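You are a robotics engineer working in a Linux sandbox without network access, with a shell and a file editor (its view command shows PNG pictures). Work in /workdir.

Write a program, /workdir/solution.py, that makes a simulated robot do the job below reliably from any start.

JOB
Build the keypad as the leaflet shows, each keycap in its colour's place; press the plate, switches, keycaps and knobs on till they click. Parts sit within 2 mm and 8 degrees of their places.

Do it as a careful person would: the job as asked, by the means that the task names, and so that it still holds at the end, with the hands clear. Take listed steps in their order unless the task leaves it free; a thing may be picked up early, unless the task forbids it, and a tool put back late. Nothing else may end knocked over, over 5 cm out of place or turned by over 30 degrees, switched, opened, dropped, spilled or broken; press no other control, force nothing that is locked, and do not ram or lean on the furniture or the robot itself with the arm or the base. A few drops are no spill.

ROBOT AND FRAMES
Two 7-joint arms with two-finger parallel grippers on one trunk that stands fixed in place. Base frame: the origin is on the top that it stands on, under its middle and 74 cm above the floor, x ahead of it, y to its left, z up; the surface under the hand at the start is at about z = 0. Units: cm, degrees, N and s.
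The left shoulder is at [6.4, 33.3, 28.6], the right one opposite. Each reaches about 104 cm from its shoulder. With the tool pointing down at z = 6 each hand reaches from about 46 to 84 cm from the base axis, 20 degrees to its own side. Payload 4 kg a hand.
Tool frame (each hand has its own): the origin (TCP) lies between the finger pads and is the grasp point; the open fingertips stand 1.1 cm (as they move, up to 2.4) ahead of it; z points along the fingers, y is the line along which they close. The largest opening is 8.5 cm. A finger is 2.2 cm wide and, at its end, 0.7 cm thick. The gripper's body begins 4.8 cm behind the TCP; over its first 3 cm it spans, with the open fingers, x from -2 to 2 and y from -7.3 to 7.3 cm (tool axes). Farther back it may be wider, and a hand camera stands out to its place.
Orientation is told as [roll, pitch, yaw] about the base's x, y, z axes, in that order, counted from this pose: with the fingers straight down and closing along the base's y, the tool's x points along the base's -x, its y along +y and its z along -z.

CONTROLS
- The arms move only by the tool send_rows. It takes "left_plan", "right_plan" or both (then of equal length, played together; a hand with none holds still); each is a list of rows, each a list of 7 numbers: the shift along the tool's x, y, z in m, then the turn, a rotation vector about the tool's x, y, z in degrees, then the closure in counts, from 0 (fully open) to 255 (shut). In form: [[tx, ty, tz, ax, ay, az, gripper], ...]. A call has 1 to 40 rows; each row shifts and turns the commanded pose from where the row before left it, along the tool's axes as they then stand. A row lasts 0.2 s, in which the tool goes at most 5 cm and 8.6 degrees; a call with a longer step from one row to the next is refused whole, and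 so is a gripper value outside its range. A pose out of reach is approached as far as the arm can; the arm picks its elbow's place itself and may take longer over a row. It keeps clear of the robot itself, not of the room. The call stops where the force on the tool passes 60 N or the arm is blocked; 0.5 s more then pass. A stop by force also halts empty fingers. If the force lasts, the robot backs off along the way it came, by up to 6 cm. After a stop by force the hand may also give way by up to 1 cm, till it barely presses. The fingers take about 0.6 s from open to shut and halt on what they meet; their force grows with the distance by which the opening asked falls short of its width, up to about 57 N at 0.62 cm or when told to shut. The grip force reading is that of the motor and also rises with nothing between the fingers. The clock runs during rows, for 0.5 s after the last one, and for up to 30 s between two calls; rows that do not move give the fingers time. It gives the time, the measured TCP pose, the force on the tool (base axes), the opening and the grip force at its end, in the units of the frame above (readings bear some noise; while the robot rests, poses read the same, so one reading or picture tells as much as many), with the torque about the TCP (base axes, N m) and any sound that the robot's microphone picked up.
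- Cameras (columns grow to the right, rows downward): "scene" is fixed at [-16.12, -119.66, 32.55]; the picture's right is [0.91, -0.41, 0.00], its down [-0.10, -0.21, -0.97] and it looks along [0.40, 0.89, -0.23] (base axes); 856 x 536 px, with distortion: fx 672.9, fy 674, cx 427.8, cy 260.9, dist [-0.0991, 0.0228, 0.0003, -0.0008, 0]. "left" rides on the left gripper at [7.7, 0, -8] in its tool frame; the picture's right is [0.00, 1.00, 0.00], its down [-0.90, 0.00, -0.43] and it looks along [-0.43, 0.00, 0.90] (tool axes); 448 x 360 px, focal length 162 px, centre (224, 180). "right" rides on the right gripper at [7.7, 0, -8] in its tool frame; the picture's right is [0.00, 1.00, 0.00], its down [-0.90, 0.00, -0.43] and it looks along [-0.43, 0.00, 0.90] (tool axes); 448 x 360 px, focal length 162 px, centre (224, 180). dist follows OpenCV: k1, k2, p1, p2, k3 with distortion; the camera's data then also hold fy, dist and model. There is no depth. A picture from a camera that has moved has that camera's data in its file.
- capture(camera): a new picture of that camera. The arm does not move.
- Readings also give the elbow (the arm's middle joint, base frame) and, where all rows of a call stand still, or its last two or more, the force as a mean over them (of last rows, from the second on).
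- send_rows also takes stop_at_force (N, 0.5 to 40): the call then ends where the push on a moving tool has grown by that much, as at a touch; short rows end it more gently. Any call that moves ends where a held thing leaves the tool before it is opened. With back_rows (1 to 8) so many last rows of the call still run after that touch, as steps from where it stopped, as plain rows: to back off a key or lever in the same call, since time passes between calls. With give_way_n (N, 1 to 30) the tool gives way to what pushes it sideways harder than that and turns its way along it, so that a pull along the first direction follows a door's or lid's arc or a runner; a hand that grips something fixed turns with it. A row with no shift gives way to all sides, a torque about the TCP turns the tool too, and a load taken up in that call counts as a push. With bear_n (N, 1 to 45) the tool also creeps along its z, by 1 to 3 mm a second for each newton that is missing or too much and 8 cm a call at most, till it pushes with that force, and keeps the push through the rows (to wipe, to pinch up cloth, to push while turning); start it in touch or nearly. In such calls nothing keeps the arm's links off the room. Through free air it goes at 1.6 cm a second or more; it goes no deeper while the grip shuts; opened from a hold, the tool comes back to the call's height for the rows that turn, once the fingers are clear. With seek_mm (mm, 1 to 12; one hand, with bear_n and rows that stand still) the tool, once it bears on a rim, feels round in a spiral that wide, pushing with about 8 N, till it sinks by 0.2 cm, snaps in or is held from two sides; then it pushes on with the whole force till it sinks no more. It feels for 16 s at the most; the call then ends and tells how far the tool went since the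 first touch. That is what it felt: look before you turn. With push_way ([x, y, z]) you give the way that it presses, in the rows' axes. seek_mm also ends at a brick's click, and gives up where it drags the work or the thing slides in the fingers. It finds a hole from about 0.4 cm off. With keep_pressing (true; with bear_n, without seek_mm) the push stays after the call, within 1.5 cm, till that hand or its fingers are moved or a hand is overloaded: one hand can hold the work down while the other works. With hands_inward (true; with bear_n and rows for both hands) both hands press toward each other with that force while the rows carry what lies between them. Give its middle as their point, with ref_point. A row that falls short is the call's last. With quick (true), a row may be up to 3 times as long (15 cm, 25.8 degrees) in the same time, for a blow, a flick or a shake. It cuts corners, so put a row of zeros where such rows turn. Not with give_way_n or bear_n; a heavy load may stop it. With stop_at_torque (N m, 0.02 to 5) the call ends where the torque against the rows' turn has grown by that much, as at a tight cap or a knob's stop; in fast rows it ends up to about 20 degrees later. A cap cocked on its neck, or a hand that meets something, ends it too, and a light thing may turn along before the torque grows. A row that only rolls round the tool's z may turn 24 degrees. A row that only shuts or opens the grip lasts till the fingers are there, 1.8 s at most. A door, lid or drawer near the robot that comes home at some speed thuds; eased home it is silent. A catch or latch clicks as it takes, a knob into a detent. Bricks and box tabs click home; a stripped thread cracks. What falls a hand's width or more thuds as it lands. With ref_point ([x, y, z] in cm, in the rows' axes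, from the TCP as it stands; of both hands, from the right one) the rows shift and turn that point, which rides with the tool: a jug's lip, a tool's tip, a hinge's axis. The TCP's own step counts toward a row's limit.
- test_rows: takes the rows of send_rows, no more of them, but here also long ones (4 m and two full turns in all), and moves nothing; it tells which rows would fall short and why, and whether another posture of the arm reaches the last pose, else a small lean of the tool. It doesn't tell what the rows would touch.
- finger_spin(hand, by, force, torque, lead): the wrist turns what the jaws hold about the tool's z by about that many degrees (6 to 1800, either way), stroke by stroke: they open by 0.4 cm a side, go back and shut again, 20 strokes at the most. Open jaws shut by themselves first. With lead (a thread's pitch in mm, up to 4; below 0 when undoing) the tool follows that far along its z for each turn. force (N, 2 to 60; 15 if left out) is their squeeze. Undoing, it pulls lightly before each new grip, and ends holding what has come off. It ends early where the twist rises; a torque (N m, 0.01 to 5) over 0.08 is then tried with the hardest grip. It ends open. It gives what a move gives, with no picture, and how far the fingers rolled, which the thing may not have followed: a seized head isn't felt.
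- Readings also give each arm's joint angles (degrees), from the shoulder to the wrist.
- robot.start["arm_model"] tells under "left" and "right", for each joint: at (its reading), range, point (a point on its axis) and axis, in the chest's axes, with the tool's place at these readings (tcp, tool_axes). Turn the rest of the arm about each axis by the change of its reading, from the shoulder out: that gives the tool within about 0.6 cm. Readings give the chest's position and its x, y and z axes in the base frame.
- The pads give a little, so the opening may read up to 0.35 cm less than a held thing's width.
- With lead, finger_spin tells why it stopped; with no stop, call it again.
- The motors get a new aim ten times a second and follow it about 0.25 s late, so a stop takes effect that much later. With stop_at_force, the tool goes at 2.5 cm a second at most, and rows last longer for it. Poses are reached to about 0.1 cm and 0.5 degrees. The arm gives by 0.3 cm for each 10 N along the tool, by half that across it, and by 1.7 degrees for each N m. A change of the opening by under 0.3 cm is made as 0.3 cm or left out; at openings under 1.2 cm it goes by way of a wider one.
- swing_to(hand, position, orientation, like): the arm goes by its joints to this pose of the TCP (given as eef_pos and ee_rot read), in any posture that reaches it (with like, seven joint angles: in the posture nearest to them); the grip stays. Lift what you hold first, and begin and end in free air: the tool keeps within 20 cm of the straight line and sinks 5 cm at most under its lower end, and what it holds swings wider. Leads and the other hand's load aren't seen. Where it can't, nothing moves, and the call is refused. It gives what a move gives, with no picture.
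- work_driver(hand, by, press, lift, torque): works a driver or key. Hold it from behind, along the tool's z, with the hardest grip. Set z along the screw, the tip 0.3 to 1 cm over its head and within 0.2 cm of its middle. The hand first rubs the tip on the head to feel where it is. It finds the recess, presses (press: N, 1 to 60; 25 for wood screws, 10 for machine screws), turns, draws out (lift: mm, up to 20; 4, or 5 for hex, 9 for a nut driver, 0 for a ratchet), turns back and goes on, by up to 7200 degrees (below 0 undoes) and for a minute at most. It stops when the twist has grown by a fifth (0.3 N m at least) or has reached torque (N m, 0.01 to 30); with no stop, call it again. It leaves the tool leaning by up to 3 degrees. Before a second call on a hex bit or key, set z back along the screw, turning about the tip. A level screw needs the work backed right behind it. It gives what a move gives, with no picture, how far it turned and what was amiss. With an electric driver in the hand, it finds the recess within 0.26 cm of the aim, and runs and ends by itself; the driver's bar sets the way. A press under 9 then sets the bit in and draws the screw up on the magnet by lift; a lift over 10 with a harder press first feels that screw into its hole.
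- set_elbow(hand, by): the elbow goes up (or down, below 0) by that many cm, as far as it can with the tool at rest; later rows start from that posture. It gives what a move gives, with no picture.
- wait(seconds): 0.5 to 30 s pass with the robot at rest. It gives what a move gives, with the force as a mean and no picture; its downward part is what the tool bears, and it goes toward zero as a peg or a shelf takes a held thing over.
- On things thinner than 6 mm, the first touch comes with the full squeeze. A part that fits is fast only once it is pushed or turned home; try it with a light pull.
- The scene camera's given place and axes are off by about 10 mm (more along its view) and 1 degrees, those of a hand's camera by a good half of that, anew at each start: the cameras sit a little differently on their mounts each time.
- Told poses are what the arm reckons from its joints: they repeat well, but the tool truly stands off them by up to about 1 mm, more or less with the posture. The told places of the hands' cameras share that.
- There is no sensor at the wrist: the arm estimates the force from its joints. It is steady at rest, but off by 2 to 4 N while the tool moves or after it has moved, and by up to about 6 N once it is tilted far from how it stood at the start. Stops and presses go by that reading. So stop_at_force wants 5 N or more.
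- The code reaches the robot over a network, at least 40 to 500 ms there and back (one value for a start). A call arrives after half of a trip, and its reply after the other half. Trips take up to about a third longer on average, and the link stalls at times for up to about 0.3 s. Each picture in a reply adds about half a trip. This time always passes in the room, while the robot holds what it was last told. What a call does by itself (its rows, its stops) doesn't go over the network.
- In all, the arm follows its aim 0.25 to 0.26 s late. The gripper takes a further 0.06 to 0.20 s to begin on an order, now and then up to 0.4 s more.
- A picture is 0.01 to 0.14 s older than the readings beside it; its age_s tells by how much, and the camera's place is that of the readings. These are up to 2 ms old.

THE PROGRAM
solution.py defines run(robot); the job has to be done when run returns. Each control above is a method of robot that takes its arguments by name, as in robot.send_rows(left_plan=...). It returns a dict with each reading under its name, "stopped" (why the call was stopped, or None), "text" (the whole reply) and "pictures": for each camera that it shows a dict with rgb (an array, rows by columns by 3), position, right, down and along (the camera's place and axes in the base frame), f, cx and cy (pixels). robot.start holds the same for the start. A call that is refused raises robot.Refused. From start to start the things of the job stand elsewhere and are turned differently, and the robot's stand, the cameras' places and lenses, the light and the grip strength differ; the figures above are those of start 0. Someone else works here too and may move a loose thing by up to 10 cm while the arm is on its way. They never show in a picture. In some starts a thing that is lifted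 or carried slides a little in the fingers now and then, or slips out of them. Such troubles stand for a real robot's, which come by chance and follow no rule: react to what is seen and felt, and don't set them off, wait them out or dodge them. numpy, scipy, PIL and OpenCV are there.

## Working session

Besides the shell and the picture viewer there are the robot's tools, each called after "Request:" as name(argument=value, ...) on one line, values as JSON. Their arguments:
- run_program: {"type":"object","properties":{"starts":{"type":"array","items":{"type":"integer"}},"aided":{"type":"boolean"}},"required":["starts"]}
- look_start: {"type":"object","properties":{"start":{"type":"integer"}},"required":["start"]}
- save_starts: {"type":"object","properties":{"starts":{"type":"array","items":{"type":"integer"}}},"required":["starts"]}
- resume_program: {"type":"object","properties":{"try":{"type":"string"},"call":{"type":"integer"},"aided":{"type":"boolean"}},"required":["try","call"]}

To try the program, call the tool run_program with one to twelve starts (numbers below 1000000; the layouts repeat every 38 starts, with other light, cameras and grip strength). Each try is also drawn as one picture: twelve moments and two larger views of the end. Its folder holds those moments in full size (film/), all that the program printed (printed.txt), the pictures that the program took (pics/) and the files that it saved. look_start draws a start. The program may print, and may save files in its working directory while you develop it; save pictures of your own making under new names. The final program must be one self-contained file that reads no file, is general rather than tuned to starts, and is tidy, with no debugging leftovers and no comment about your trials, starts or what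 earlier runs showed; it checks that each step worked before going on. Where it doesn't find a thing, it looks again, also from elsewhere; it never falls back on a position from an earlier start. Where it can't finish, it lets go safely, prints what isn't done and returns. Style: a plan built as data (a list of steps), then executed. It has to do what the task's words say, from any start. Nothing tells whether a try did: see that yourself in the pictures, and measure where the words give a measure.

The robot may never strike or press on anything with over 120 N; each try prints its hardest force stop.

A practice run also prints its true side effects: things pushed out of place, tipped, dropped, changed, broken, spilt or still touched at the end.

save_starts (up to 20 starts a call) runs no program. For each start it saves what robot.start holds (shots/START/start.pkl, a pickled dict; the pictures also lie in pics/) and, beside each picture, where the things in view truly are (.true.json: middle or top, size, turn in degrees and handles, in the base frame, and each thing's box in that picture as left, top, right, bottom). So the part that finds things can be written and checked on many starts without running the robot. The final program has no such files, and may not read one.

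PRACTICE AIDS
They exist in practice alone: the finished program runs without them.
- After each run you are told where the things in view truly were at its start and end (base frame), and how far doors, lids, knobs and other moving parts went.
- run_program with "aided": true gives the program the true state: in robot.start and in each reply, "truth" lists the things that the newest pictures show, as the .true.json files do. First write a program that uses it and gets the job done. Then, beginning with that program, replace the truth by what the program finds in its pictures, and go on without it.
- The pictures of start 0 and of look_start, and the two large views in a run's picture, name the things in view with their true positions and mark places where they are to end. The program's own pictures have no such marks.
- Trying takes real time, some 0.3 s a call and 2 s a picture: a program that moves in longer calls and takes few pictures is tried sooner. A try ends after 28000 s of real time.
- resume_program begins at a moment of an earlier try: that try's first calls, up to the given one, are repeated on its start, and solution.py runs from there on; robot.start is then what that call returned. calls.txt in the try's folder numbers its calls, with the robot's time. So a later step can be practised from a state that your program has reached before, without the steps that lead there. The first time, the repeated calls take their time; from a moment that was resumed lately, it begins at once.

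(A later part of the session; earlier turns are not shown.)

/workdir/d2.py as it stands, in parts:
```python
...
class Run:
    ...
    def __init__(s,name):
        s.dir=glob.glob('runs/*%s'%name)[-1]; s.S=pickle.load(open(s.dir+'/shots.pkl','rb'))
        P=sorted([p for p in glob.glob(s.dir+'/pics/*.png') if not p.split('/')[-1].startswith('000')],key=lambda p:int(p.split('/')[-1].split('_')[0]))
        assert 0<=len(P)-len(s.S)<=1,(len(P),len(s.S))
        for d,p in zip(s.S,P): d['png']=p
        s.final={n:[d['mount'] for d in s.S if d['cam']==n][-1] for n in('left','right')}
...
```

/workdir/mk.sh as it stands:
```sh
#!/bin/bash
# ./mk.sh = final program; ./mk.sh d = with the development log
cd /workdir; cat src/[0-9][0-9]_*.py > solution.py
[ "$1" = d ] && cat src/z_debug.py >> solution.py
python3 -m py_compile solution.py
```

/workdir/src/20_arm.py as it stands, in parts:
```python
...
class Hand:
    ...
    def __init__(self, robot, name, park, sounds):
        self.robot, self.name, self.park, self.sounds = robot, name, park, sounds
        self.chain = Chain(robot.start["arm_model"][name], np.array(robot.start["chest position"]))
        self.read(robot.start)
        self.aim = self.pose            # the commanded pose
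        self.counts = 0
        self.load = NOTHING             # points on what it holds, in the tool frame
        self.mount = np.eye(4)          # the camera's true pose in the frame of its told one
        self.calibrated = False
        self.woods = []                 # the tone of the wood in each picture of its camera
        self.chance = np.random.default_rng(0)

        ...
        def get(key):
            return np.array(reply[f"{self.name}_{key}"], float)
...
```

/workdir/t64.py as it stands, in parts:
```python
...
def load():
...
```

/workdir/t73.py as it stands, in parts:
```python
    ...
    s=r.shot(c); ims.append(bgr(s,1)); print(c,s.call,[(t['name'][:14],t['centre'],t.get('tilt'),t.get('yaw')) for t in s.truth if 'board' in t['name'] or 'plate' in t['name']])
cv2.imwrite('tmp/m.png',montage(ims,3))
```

Request:
run_program(starts=[85,86,88,89,91,93,96,87,90,95])

```text
start 85: the program ran to its end; ended at 1489 s after 707 calls; force stops 0; side effects: none; picture: runs/037_start85/film.png
truly, at the start (base frame, cm): keypad circuit board middle [31.3, -30.4, 3.5], turned -90.0 degrees; switch plate middle [31.3, -55.6, 2.5], turned -90.0 degrees; key switch middle [31.6, -15.8, 1.9], turned 93.0 degrees; key switch middle [17.2, -27.1, 1.9], turned 19.0 degrees; key switch middle [29.1, -13.0, 1.9], turned 95.0 degrees; key switch middle [14.6, -21.2, 0.8], turned -99.0 degrees; key switch middle [26.9, -23.7, 1.9], turned -166.0 degrees; key switch middle [17.6, -56.2, 1.9], turned -56.0 degrees; square keycap middle [28.8, -34.8, 1.6], turned 156.0 degrees; square keycap middle [27.2, -69.6, 1.6], turned -106.0 degrees; square keycap middle [16.4, -72.9, 1.6], turned 55.0 degrees; square keycap middle [27.9, -76.8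, 0.6], turned -95.0 degrees; square keycap middle [31.9, -40.8, 1.6], turned -139.0 degrees; square keycap middle [30.7, -69.8, 1.6], turned 108.0 degrees; encoder knob middle [21.2, -29.7, 1.9], turned 4.0 degrees; encoder knob middle [16.4, -46.3, 1.9], turned -128.0 degrees
truly, at the end (base frame, cm): keypad circuit board middle [21.7, -43.2, 3.5], turned -90.0 degrees; switch plate middle [21.7, -43.1, 2.6], turned -90.0 degrees; key switch middle [21.7, -40.0, 3.0], turned 0.0 degrees; key switch middle [21.7, -44.2, 3.0], turned 90.0 degrees; key switch middle [21.7, -48.4, 3.0], turned 180.0 degrees; key switch middle [21.7, -42.1, 3.0], turned 90.0 degrees; key switch middle [21.7, -46.3, 3.0], turned 0.0 degrees; square keycap middle [21.7, -37.9, 4.1], turned 90.0 degrees; square keycap middle [21.7, -40.0, 4.1], turned 0.0 degrees; square keycap middle [21.7, -42.1, 4.1], turned 180.0 degrees; square keycap middle [21.7, -44.2, 4.1], turned 91.0 degrees; square keycap middle [21.7, -46.3, 4.1], turned -180.0 degrees; square keycap middle [21.7, -48.4, 4.1], turned 89.0 degrees; encoder knob middle [21.7, -35.0, 4.4], turned -151.0 degrees; encoder knob middle [21.7, -51.4, 4.4], turned 172.0 degrees; address label middle [19.8, -85.5, 7.5], turned -90.0 degrees
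circuit board: it slips out of the fingers
switch at -5.2: it slips out of the fingers
the keypad is built

start 86: the program ran to its end; ended at 1970 s after 895 calls; force stops 0; side effects: none; picture: runs/037_start86/film.png
truly, at the start (base frame, cm): keypad circuit board middle [31.3, -30.4, 3.5], turned -90.0 degrees; switch plate middle [31.3, -55.6, 2.5], turned -90.0 degrees; key switch middle [26.1, -30.4, 1.9], turned -1.0 degrees; key switch middle [22.7, -9.0, 0.7], turned -165.0 degrees; key switch middle [27.8, -22.2, 1.8], turned 10.0 degrees; key switch middle [15.9, -9.8, 0.9], turned -81.0 degrees; key switch middle [22.3, -25.3, 1.9], turned -19.0 degrees; key switch middle [27.0, -15.8, 1.9], turned -16.0 degrees; square keycap middle [17.4, -70.0, 1.6], turned 104.0 degrees; square keycap middle [23.4, -73.5, 1.6], turned -12.0 degrees; square keycap middle [14.3, -50.3, 0.9], turned 75.0 degrees; square keycap middle [28.1, -38.6, 1.6], turned 133.0 degrees; square keycap middle [30.7, -43.2, 1.6], turned 173.0 degrees; square keycap middle [16.9, -62.9, 1.6], turned 73.0 degrees; encoder knob middle [29.2, -72.7, 1.9], turned -15.0 degrees; badge tin middle [27.0, -3.0, 0.9], turned -100.0 degrees
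truly, at the end (base frame, cm): keypad circuit board middle [21.7, -43.1, 3.5], turned -90.0 degrees; switch plate middle [21.7, -43.1, 2.6], turned -90.0 degrees; key switch middle [21.7, -42.1, 3.0], turned 90.0 degrees; key switch middle [21.7, -44.2, 3.0], turned 0.0 degrees; key switch middle [21.7, -48.4, 3.0], turned 90.0 degrees; key switch middle [21.7, -46.3, 3.0], turned -90.0 degrees; key switch middle [21.7, -40.0, 3.0], turned 90.0 degrees; key switch middle [21.7, -37.9, 3.0], turned 0.0 degrees; square keycap middle [21.7, -37.9, 4.1], turned -179.0 degrees; square keycap middle [21.7, -40.0, 4.1], turned 91.0 degrees; square keycap middle [21.7, -42.1, 4.1], turned 1.0 degrees; square keycap middle [21.7, -44.2, 4.1], turned -180.0 degrees; square keycap middle [21.7, -46.3, 4.1], turned -179.0 degrees; square keycap middle [21.7, -48.4, 4.1], turned 91.0 degrees; encoder knob middle [21.8, -51.3, 4.4], turned -172.0 degrees; encoder knob middle [21.7, -34.9, 4.4], turned 109.0 degrees
switch at +5.2: it slips out of the fingers
purple keycap at -3.2: the fingers miss the keycap
the keypad is built

start 88: the program ran to its end; ended at 1410 s after 650 calls; force stops 0; side effects: none; picture: runs/037_start88/film.png
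truly, at the start (base frame, cm): keypad circuit board middle [31.3, -30.4, 3.5], turned -90.0 degrees; switch plate middle [31.3, -55.6, 2.5], turned -90.0 degrees; key switch middle [23.1, -15.1, 1.8], turned 98.0 degrees; key switch middle [12.2, -16.5, 0.7], turned -32.0 degrees; key switch middle [15.4, -9.9, 0.9], turned -102.0 degrees; key switch middle [36.0, -17.4, 0.9], turned -85.0 degrees; key switch middle [30.7, -11.2, 1.9], turned 96.0 degrees; key switch middle [21.7, -9.7, 0.9], turned 49.0 degrees; square keycap middle [26.7, -76.8, 0.9], turned 107.0 degrees; square keycap middle [36.1, -72.6, 0.6], turned 85.0 degrees; square keycap middle [31.0, -68.9, 1.6], turned 164.0 degrees; square keycap middle [31.6, -40.6, 1.6], turned -51.0 degrees; square keycap middle [18.0, -69.6, 1.6], turned 78.0 degrees; square keycap middle [17.1, -61.6, 1.6], turned -63.0 degrees; encoder knob middle [36.0, -8.1, 0.9], turned -63.0 degrees; encoder knob middle [24.7, -56.6, 1.9], turned -40.0 degrees
truly, at the end (base frame, cm): keypad circuit board middle [21.7, -43.0, 3.5], turned -90.0 degrees; switch plate middle [21.7, -43.0, 2.6], turned -90.0 degrees; key switch middle [21.7, -48.3, 3.0], turned -89.0 degrees; square keycap middle [21.7, -37.8, 4.1], turned 90.0 degrees; square keycap middle [21.7, -39.9, 4.1], turned 179.0 degrees; square keycap middle [21.7, -42.0, 4.1], turned -180.0 degrees; square keycap middle [21.7, -44.1, 4.1], turned -90.0 degrees; square keycap middle [21.7, -46.2, 4.1], turned -89.0 degrees; square keycap middle [21.7, -48.3, 4.1], turned 0.0 degrees; encoder knob middle [21.7, -34.8, 4.4], turned 60.0 degrees; encoder knob middle [21.7, -51.2, 4.4], turned -37.0 degrees; address label middle [19.8, -85.5, 7.5], turned -90.0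 degrees; label feeder middle [24.6, -85.5, 3.8], turned -90.0 degrees; badge tin middle [27.0, -3.0, 0.9], turned -100.0 degrees; dice pack middle [19.0, -3.0, 0.9], turned -86.0 degrees; keypad case middle [21.7, -43.0, 1.9], turned -90.0 degrees
the keypad is built

start 89: the program ran to its end; ended at 1617 s after 803 calls; force stops 0; side effects: none; picture: runs/037_start89/film.png
truly, at the start (base frame, cm): keypad circuit board middle [31.3, -30.4, 3.5], turned -90.0 degrees; switch plate middle [31.3, -55.6, 2.5], turned -90.0 degrees; key switch middle [18.1, -8.1, 0.9], turned -30.0 degrees; key switch middle [16.9, -37.6, 1.9], turned 98.0 degrees; key switch middle [17.1, -29.2, 1.9], turned 76.0 degrees; key switch middle [26.6, -39.9, 1.9], turned 162.0 degrees; key switch middle [14.6, -28.0, 0.7], turned -134.0 degrees; key switch middle [14.8, -44.3, 0.9], turned 92.0 degrees; square keycap middle [16.3, -54.7, 1.6], turned -68.0 degrees; square keycap middle [30.7, -68.9, 1.6], turned -33.0 degrees; square keycap middle [32.0, -76.3, 0.6], turned 137.0 degrees; square keycap middle [27.3, -73.0, 1.6], turned 89.0 degrees; square keycap middle [32.2, -43.2, 1.6], turned 50.0 degrees; square keycap middle [37.4, -69.2, 0.6], turned -96.0 degrees; encoder knob middle [28.7, -8.8, 1.0], turned -176.0 degrees; encoder knob middle [15.6, -75.6, 0.9], turned 105.0 degrees
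truly, at the end (base frame, cm): keypad circuit board middle [21.7, -43.1, 3.5], turned -90.0 degrees; switch plate middle [21.7, -43.1, 2.6], turned -90.0 degrees; key switch middle [21.7, -48.4, 3.0], turned -90.0 degrees; square keycap middle [21.7, -37.9, 4.1], turned 0.0 degrees; square keycap middle [21.7, -40.0, 4.1], turned 0.0 degrees; square keycap middle [21.7, -42.1, 4.1], turned 179.0 degrees; square keycap middle [21.7, -44.2, 4.1], turned 90.0 degrees; square keycap middle [21.7, -46.3, 4.1], turned 90.0 degrees; square keycap middle [21.7, -48.4, 4.1], turned 180.0 degrees; encoder knob middle [21.7, -51.3, 4.4], turned -174.0 degrees; encoder knob middle [21.8, -34.9, 4.4], turned -6.0 degrees; address label middle [19.8, -85.5, 7.5], turned -90.0 degrees; label feeder middle [24.6, -85.5, 3.8], turned -90.0 degrees; badge tin middle [27.0, -3.0, 0.9], turned -100.0 degrees; dice pack middle [19.0, -3.0, 0.9], turned -86.0 degrees; keypad case middle [21.7, -43.1, 1.9], turned -90.0 degrees
switch at -5.2: it slips out of the fingers
the keypad is built

start 91: the program ran to its end; ended at 1770 s after 836 calls; force stops 1, the hardest at 60 N; side effects: none; picture: runs/037_start91/film.png
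truly, at the start (base frame, cm): keypad circuit board middle [31.3, -30.4, 3.5], turned -90.0 degrees; switch plate middle [31.3, -55.6, 2.5], turned -90.0 degrees; key switch middle [14.8, -34.4, 0.7], turned -72.0 degrees; key switch middle [19.4, -18.8, 2.5], turned -63.0 degrees; key switch middle [15.2, -17.3, 1.0], turned 54.0 degrees; key switch middle [20.5, -24.6, 1.8], turned 177.0 degrees; key switch middle [24.3, -8.8, 0.7], turned 180.0 degrees; key switch middle [24.5, -26.0, 2.2], turned -90.0 degrees; square keycap middle [23.4, -61.7, 1.6], turned 29.0 degrees; square keycap middle [16.1, -44.5, 1.6], turned -86.0 degrees; square keycap middle [16.3, -66.3, 1.6], turned 3.0 degrees; square keycap middle [15.0, -49.9, 0.6], turned -96.0 degrees; square keycap middle [30.8, -42.7, 1.6], turned -47.0 degrees; square keycap middle [26.8, -41.1, 1.6], turned 10.0 degrees; encoder knob middle [31.7, -11.8, 1.9], turned 44.0 degrees; encoder knob middle [18.1, -76.3, 1.2], turned 159.0 degrees
truly, at the end (base frame, cm): keypad circuit board middle [21.8, -43.1, 3.5], turned -90.0 degrees; switch plate middle [21.8, -43.1, 2.6], turned -90.0 degrees; key switch middle [21.8, -46.3, 3.0], turned -90.0 degrees; key switch middle [21.8, -37.9, 3.0], turned 0.0 degrees; key switch middle [21.8, -44.2, 3.0], turned 90.0 degrees; key switch middle [21.8, -48.4, 3.0], turned -89.0 degrees; key switch middle [21.8, -42.1, 3.0], turned 0.0 degrees; key switch middle [21.8, -40.0, 3.0], turned 90.0 degrees; square keycap middle [21.8, -37.9, 4.1], turned 90.0 degrees; square keycap middle [21.8, -40.0, 4.1], turned -90.0 degrees; square keycap middle [21.8, -42.1, 4.1], turned 90.0 degrees; square keycap middle [21.8, -44.2, 4.1], turned 180.0 degrees; square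 keycap middle [21.8, -46.3, 4.1], turned -90.0 degrees; square keycap middle [21.8, -48.4, 4.1], turned -90.0 degrees; encoder knob middle [21.8, -34.9, 4.4], turned 60.0 degrees; encoder knob middle [21.8, -51.3, 4.4], turned -35.0 degrees
switch at +3.2: the switch doesn't click
switch at -3.2: the switch isn't where it should be
the keypad is built

start 93: the program ran to its end; ended at 1880 s after 872 calls; force stops 0; side effects: none; picture: runs/037_start93/film.png
truly, at the start (base frame, cm): keypad circuit board middle [31.3, -30.4, 3.5], turned -90.0 degrees; switch plate middle [31.3, -55.6, 2.5], turned -90.0 degrees; key switch middle [28.6, -11.2, 1.9], turned -41.0 degrees; key switch middle [25.7, -29.3, 1.9], turned -41.0 degrees; key switch middle [14.0, -24.1, 0.7], turned -101.0 degrees; key switch middle [15.7, -8.3, 0.7], turned 138.0 degrees; key switch middle [29.0, -16.3, 1.9], turned 64.0 degrees; key switch middle [37.3, -13.3, 0.8], turned -168.0 degrees; square keycap middle [19.1, -74.0, 1.6], turned -12.0 degrees; square keycap middle [13.3, -52.5, 0.6], turned -105.0 degrees; square keycap middle [27.8, -43.2, 1.6], turned -21.0 degrees; square keycap middle [32.9, -74.0, 1.6], turned -149.0 degrees; square keycap middle [26.5, -53.7, 1.6], turned 116.0 degrees; square keycap middle [14.9, -78.3, 0.6], turned -38.0 degrees; encoder knob middle [17.1, -36.3, 1.9], turned -2.0 degrees; encoder knob middle [22.9, -65.9, 1.9], turned -23.0 degrees
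truly, at the end (base frame, cm): keypad circuit board middle [21.7, -43.0, 3.5], turned -90.0 degrees; switch plate middle [21.7, -43.0, 2.6], turned -90.0 degrees; key switch middle [21.7, -37.8, 3.0], turned -90.0 degrees; key switch middle [21.7, -42.0, 3.0], turned 0.0 degrees; key switch middle [21.7, -48.3, 3.0], turned 0.0 degrees; key switch middle [21.7, -44.1, 3.0], turned 90.0 degrees; key switch middle [21.7, -39.9, 3.0], turned -90.0 degrees; key switch middle [21.7, -46.2, 3.0], turned -90.0 degrees; square keycap middle [21.7, -37.8, 4.1], turned 90.0 degrees; square keycap middle [21.7, -39.9, 4.1], turned -90.0 degrees; square keycap middle [21.7, -42.0, 4.1], turned 0.0 degrees; square keycap middle [21.7, -44.1, 4.1], turned -90.0 degrees; square keycap middle [21.7, -46.2, 4.1], turned 179.0 degrees; square keycap middle [21.7, -48.3, 4.1], turned 90.0 degrees; encoder knob middle [21.7, -34.8, 4.4], turned 75.0 degrees; encoder knob middle [21.7, -51.2, 4.4], turned 64.0 degrees
the keypad is built

start 96: the program ran to its end; ended at 1916 s after 813 calls; force stops 0; side effects: none; picture: runs/037_start96/film.png
truly, at the start (base frame, cm): keypad circuit board middle [31.3, -30.4, 3.5], turned -90.0 degrees; switch plate middle [31.3, -55.6, 2.5], turned -90.0 degrees; key switch middle [11.9, -38.3, 0.7], turned 168.0 degrees; key switch middle [16.1, -8.4, 0.8], turned 34.0 degrees; key switch middle [17.1, -46.2, 1.9], turned 135.0 degrees; key switch middle [12.4, -29.8, 0.7], turned -126.0 degrees; key switch middle [20.3, -27.2, 1.8], turned -25.0 degrees; key switch middle [22.8, -7.6, 0.9], turned 69.0 degrees; square keycap middle [34.9, -71.5, 1.6], turned 119.0 degrees; square keycap middle [22.7, -69.1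, 1.6], turned -143.0 degrees; square keycap middle [31.0, -72.7, 1.6], turned -76.0 degrees; square keycap middle [14.8, -71.3, 0.6], turned 83.0 degrees; square keycap middle [29.3, -41.9, 1.6], turned 14.0 degrees; square keycap middle [38.2, -67.0, 0.6], turned -117.0 degrees; encoder knob middle [21.1, -14.8, 1.9], turned 136.0 degrees; encoder knob middle [26.1, -73.6, 1.9], turned 98.0 degrees
truly, at the end (base frame, cm): keypad circuit board middle [21.6, -43.0, 3.5], turned -90.0 degrees; switch plate middle [21.6, -43.0, 2.6], turned -90.0 degrees; key switch middle [21.7, -46.2, 3.0], turned -89.0 degrees; key switch middle [21.6, -39.9, 3.0], turned -90.0 degrees; key switch middle [21.6, -44.1, 3.0], turned -180.0 degrees; key switch middle [21.7, -48.3, 3.0], turned 0.0 degrees; key switch middle [21.6, -42.0, 3.0], turned -90.0 degrees; square keycap middle [21.6, -37.8, 4.1], turned -180.0 degrees; square keycap middle [21.6, -39.9, 4.1], turned 0.0 degrees; square keycap middle [21.6, -42.0, 4.1], turned -89.0 degrees; square keycap middle [21.6, -44.1, 4.1], turned 0.0 degrees; square keycap middle [21.7, -46.2, 4.1], turned 0.0 degrees; square keycap middle [21.7, -48.3, 4.1], turned -90.0 degrees; encoder knob middle [21.6, -34.8, 4.4], turned 109.0 degrees; encoder knob middle [21.7, -51.2, 4.4], turned 120.0 degrees; address label middle [19.8, -85.5, 7.5], turned -90.0 degrees
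switch at -5.2: it slips out of the fingers
the keypad is built

start 87: the program ran to its end; ended at 1680 s after 816 calls; force stops 0; side effects: none; picture: runs/037_start87/film.png
truly, at the start (base frame, cm): keypad circuit board middle [31.3, -30.4, 3.5], turned -90.0 degrees; switch plate middle [31.3, -55.6, 2.5], turned -90.0 degrees; key switch middle [21.9, -12.6, 1.9], turned 70.0 degrees; key switch middle [20.4, -24.0, 1.9], turned -132.0 degrees; key switch middle [17.5, -8.8, 0.9], turned 52.0 degrees; key switch middle [33.6, -9.8, 0.8], turned -100.0 degrees; key switch middle [14.8, -23.1, 0.9], turned 1.0 degrees; key switch middle [13.1, -41.9, 0.7], turned 98.0 degrees; square keycap middle [14.7, -76.6, 0.6], turned -133.0 degrees; square keycap middle [16.5, -68.3, 1.6], turned 35.0 degrees; square keycap middle [22.6, -76.3, 0.6], turned 57.0 degrees; square keycap middle [28.2, -49.7, 1.6], turned 92.0 degrees; square keycap middle [34.7, -74.5, 1.6], turned -43.0 degrees; square keycap middle [27.0, -76.2, 0.6], turned 70.0 degrees; encoder knob middle [27.5, -12.2, 1.9], turned 49.0 degrees; encoder knob middle [28.0, -72.3, 1.9], turned -147.0 degrees
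truly, at the end (base frame, cm): keypad circuit board middle [21.7, -43.1, 3.5], turned -90.0 degrees; switch plate middle [21.7, -43.1, 2.6], turned -90.0 degrees; key switch middle [21.7, -40.0, 3.0], turned 90.0 degrees; key switch middle [21.7, -46.3, 3.0], turned -180.0 degrees; key switch middle [21.7, -42.1, 3.0], turned 0.0 degrees; key switch middle [21.7, -44.2, 3.0], turned 90.0 degrees; key switch middle [21.7, -48.4, 3.0], turned 0.0 degrees; square keycap middle [21.7, -37.9, 4.1], turned -180.0 degrees; square keycap middle [21.7, -40.0, 4.1], turned 90.0 degrees; square keycap middle [21.7, -42.1, 4.1], turned -1.0 degrees; square keycap middle [21.7, -44.2, 4.1], turned 0.0 degrees; square keycap middle [21.7, -46.3, 4.1], turned 1.0 degrees; square keycap middle [21.7, -48.4, 4.1], turned 0.0 degrees; encoder knob middle [21.7, -34.9, 4.4], turned 63.0 degrees; encoder knob middle [21.7, -51.3, 4.4], turned -57.0 degrees; address label middle [19.8, -85.5, 7.5], turned -90.0 degrees
the keypad is built

start 90: the program ran to its end; ended at 1349 s after 706 calls; force stops 0; side effects: none; picture: runs/037_start90/film.png
truly, at the start (base frame, cm): keypad circuit board middle [31.3, -30.4, 3.5], turned -90.0 degrees; switch plate middle [31.3, -55.6, 2.5], turned -90.0 degrees; key switch middle [20.1, -9.3, 0.9], turned 12.0 degrees; key switch middle [19.2, -29.3, 1.9], turned 18.0 degrees; key switch middle [30.2, -15.8, 1.9], turned -87.0 degrees; key switch middle [14.8, -30.3, 0.8], turned 84.0 degrees; key switch middle [26.5, -13.7, 1.9], turned 36.0 degrees; key switch middle [20.5, -13.5, 1.7], turned -130.0 degrees; square keycap middle [27.9, -61.6, 1.6], turned 137.0 degrees; square keycap middle [16.9, -53.5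, 1.6], turned 51.0 degrees; square keycap middle [16.0, -77.7, 0.6], turned -8.0 degrees; square keycap middle [14.8, -71.9, 0.6], turned 105.0 degrees; square keycap middle [27.2, -53.6, 1.6], turned 17.0 degrees; square keycap middle [28.3, -42.6, 1.6], turned 147.0 degrees; encoder knob middle [35.4, -8.5, 0.9], turned 79.0 degrees; encoder knob middle [19.3, -63.3, 1.9], turned -83.0 degrees
truly, at the end (base frame, cm): keypad circuit board middle [21.7, -43.1, 3.5], turned -90.0 degrees; switch plate middle [21.7, -43.1, 2.6], turned -90.0 degrees; key switch middle [21.7, -37.9, 3.0], turned 180.0 degrees; key switch middle [21.7, -44.2, 3.0], turned 0.0 degrees; key switch middle [21.7, -42.1, 3.0], turned -90.0 degrees; key switch middle [21.7, -46.3, 3.0], turned 180.0 degrees; key switch middle [21.7, -40.0, 3.0], turned -90.0 degrees; key switch middle [21.7, -48.4, 3.0], turned -90.0 degrees; square keycap middle [21.7, -37.9, 4.1], turned 90.0 degrees; square keycap middle [21.7, -40.0, 4.1], turned 92.0 degrees; square keycap middle [21.7, -42.1, 4.1], turned 90.0 degrees; square keycap middle [21.7, -44.2, 4.1], turned 0.0 degrees; square keycap middle [21.7, -46.3, 4.1], turned 0.0 degrees; square keycap middle [21.7, -48.4, 4.1], turned 89.0 degrees; encoder knob middle [21.7, -34.9, 4.4], turned 125.0 degrees; encoder knob middle [21.7, -51.3, 4.4], turned 8.0 degrees
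the keypad is built

start 95: the program ran to its end; ended at 1775 s after 845 calls; force stops 0; side effects: none; picture: runs/037_start95/film.png
truly, at the start (base frame, cm): keypad circuit board middle [31.3, -30.4, 3.5], turned -90.0 degrees; switch plate middle [31.3, -55.6, 2.5], turned -90.0 degrees; key switch middle [14.8, -47.3, 0.8], turned 1.0 degrees; key switch middle [26.3, -6.3, 0.8], turned 94.0 degrees; key switch middle [20.7, -21.1, 1.8], turned -72.0 degrees; key switch middle [14.6, -19.4, 0.8], turned 4.0 degrees; key switch middle [14.2, -25.4, 0.8], turned -120.0 degrees; key switch middle [13.9, -50.4, 0.7], turned 62.0 degrees; square keycap middle [20.1, -70.3, 1.6], turned 162.0 degrees; square keycap middle [14.0, -71.2, 0.9], turned -167.0 degrees; square keycap middle [13.2, -56.2, 0.6], turned -85.0 degrees; square keycap middle [22.2, -76.8, 0.6], turned -39.0 degrees; square keycap middle [28.2, -59.7, 1.6], turned -90.0 degrees; square keycap middle [22.4, -63.7, 1.6], turned 31.0 degrees; encoder knob middle [31.0, -9.8, 0.9], turned -7.0 degrees; encoder knob middle [28.5, -74.4, 1.9], turned -72.0 degrees
truly, at the end (base frame, cm): keypad circuit board middle [21.7, -43.1, 3.5], turned -90.0 degrees; switch plate middle [21.7, -43.1, 2.6], turned -90.0 degrees; key switch middle [21.7, -48.3, 3.0], turned 90.0 degrees; square keycap middle [21.7, -37.8, 4.1], turned -180.0 degrees; square keycap middle [21.7, -39.9, 4.1], turned -1.0 degrees; square keycap middle [21.7, -42.0, 4.1], turned 1.0 degrees; square keycap middle [21.7, -44.1, 4.1], turned 180.0 degrees; square keycap middle [21.7, -46.2, 4.1], turned -89.0 degrees; square keycap middle [21.7, -48.3, 4.1], turned 90.0 degrees; encoder knob middle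 [21.7, -34.9, 4.4], turned 171.0 degrees; encoder knob middle [21.7, -51.3, 4.4], turned -49.0 degrees; address label middle [19.8, -85.5, 7.5], turned -90.0 degrees; label feeder middle [24.6, -85.5, 3.8], turned -90.0 degrees; badge tin middle [27.0, -3.0, 0.9], turned -100.0 degrees; dice pack middle [19.0, -3.0, 0.9], turned -86.0 degrees; keypad case middle [21.7, -43.1, 1.9], turned -90.0 degrees
the keypad is built
```

```bash
cd /workdir; ls runs/037_start91 runs/037_start91/film; ls runs/037_start91/pics | wc -l;  grep -v -E "send_rows$|capture$|swing_to$" runs/037_start91/calls.txt | head; ./py -c "
import cv2
im=cv2.imread('runs/037_start91/film.png'); print(im.shape)"
```

```text
runs/037_start91:
calls.txt
film
film.png
pics
printed.txt
solution.py

runs/037_start91/film:
00_0s.png
01_68s.png
02_131s.png
03_227s.png
04_317s.png
05_436s.png
06_541s.png
07_757s.png
08_1041s.png
09_1289s.png
10_1516s.png
11_1770s.png
266
(1000, 1280, 3)
```

View /workdir/runs/037_start91/film.png

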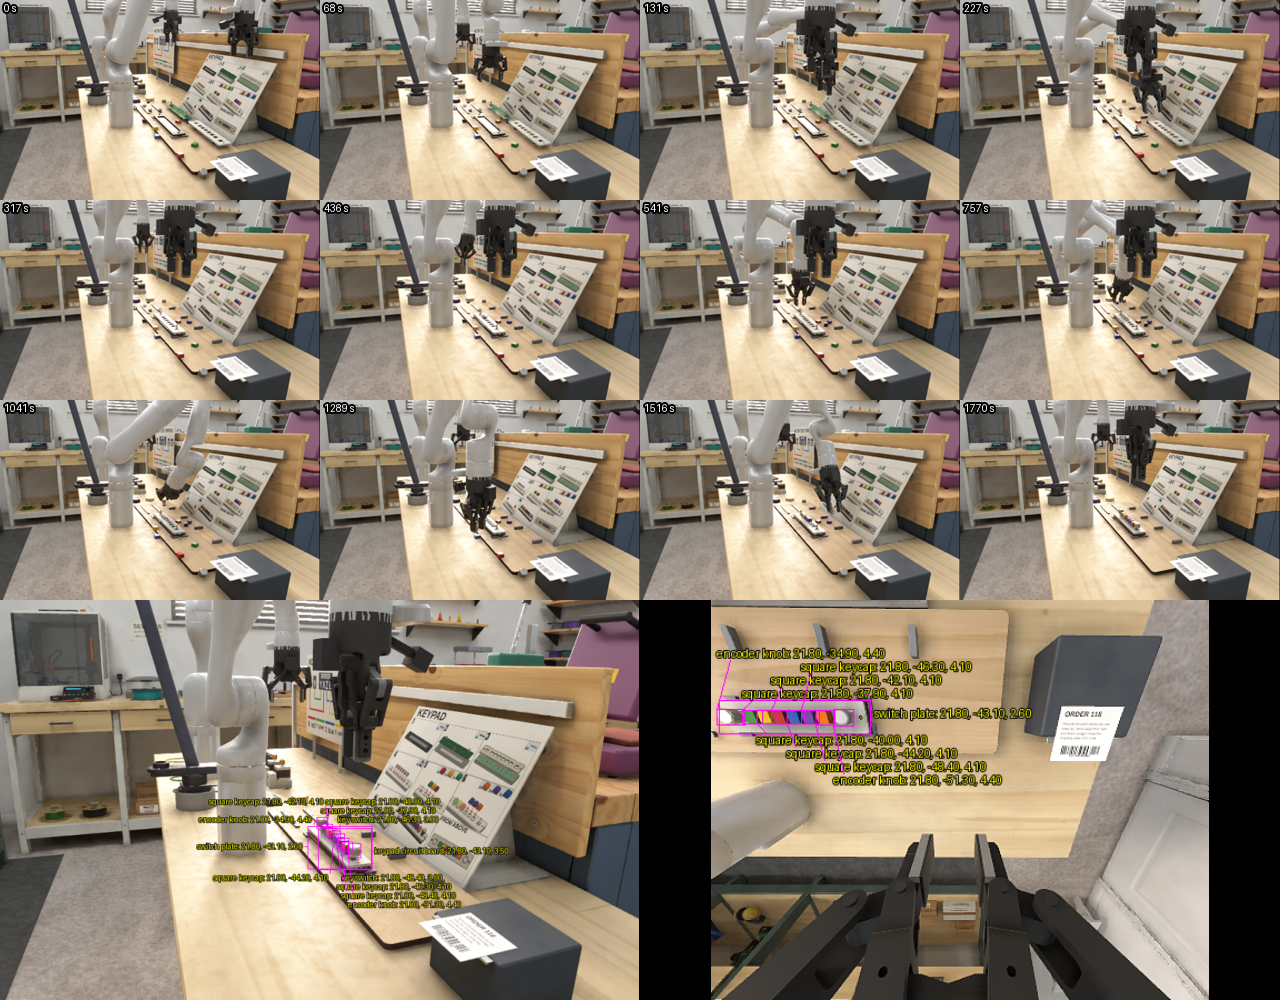

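```bash
cd /workdir; cat > endview.py <<'EOF'
"""rectified top view of the keypad and of the leaflet's foot, from the last pictures of each try: endview.py RUN"""
import sys,glob,json,cv2,numpy as np,re
def cam(p):
    d=json.load(open(p[:-3]+'json')); return d
def warp(p,pts):
    d=cam(p); q=pts-np.array(d['position']); z=q@np.array(d['along']); f=d.get('f',d.get('fx'))
    u=f*(q@np.array(d['right']))/z+d['cx']; v=f*(q@np.array(d['down']))/z+d['cy']
    ok=((z>1)&(u>0)&(u<448)&(v>0)&(v<300)).mean()
    return ok,np.linalg.norm(q.mean((0,1))),-(q.mean((0,1))/np.linalg.norm(q.mean((0,1))))[2],u,v
rows=[]
for D in sorted(glob.glob('runs/%s_start*'%sys.argv[1])):
    st=int(D.split('start')[1]); dy=5*(st%38==33)
    P=sorted(glob.glob(D+'/pics/*.png'),key=lambda p:int(p.split('/')[-1].split('_')[0]))
    x,y=np.meshgrid(np.linspace(24.7,18.7,72),np.linspace(-31+dy,-55+dy,288),indexing='ij'); pts=np.stack([x,y,x*0+4.4],-1)
    best=max(P[-5:],key=lambda p:(lambda w:3*w[0]+w[2]-w[1]/40)(warp(p,pts)))
    w=warp(best,pts); a=cv2.remap(cv2.imread(best),np.float32(w[3]),np.float32(w[4]),cv2.INTER_CUBIC)
    cv2.putText(a,str(st),(2,12),0,.45,(255,255,255),1); rows.append(a)
while len(rows)%4: rows.append(rows[0]*0)
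cv2.imwrite('tmp/m.png',np.vstack([np.hstack(rows[i:i+4]) for i in range(0,len(rows),4)]))
EOF
./py endview.py 037; cat runs/037_start91/printed.txt
```

```text
switch at +3.2: the switch doesn't click
switch at -3.2: the switch isn't where it should be
the keypad is built
```

View /workdir/tmp/m.png

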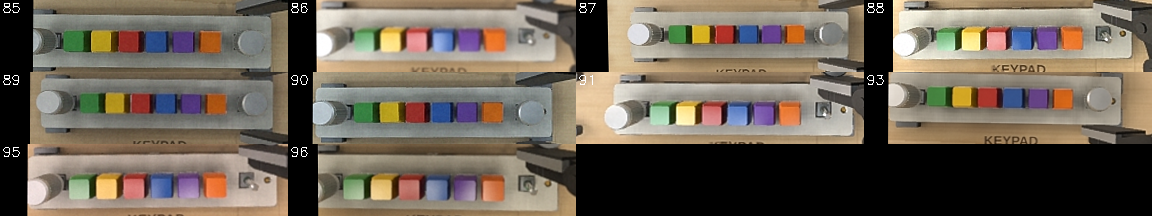

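```bash
cd /workdir; ./mk.sh d
```

```text
(no output)
```

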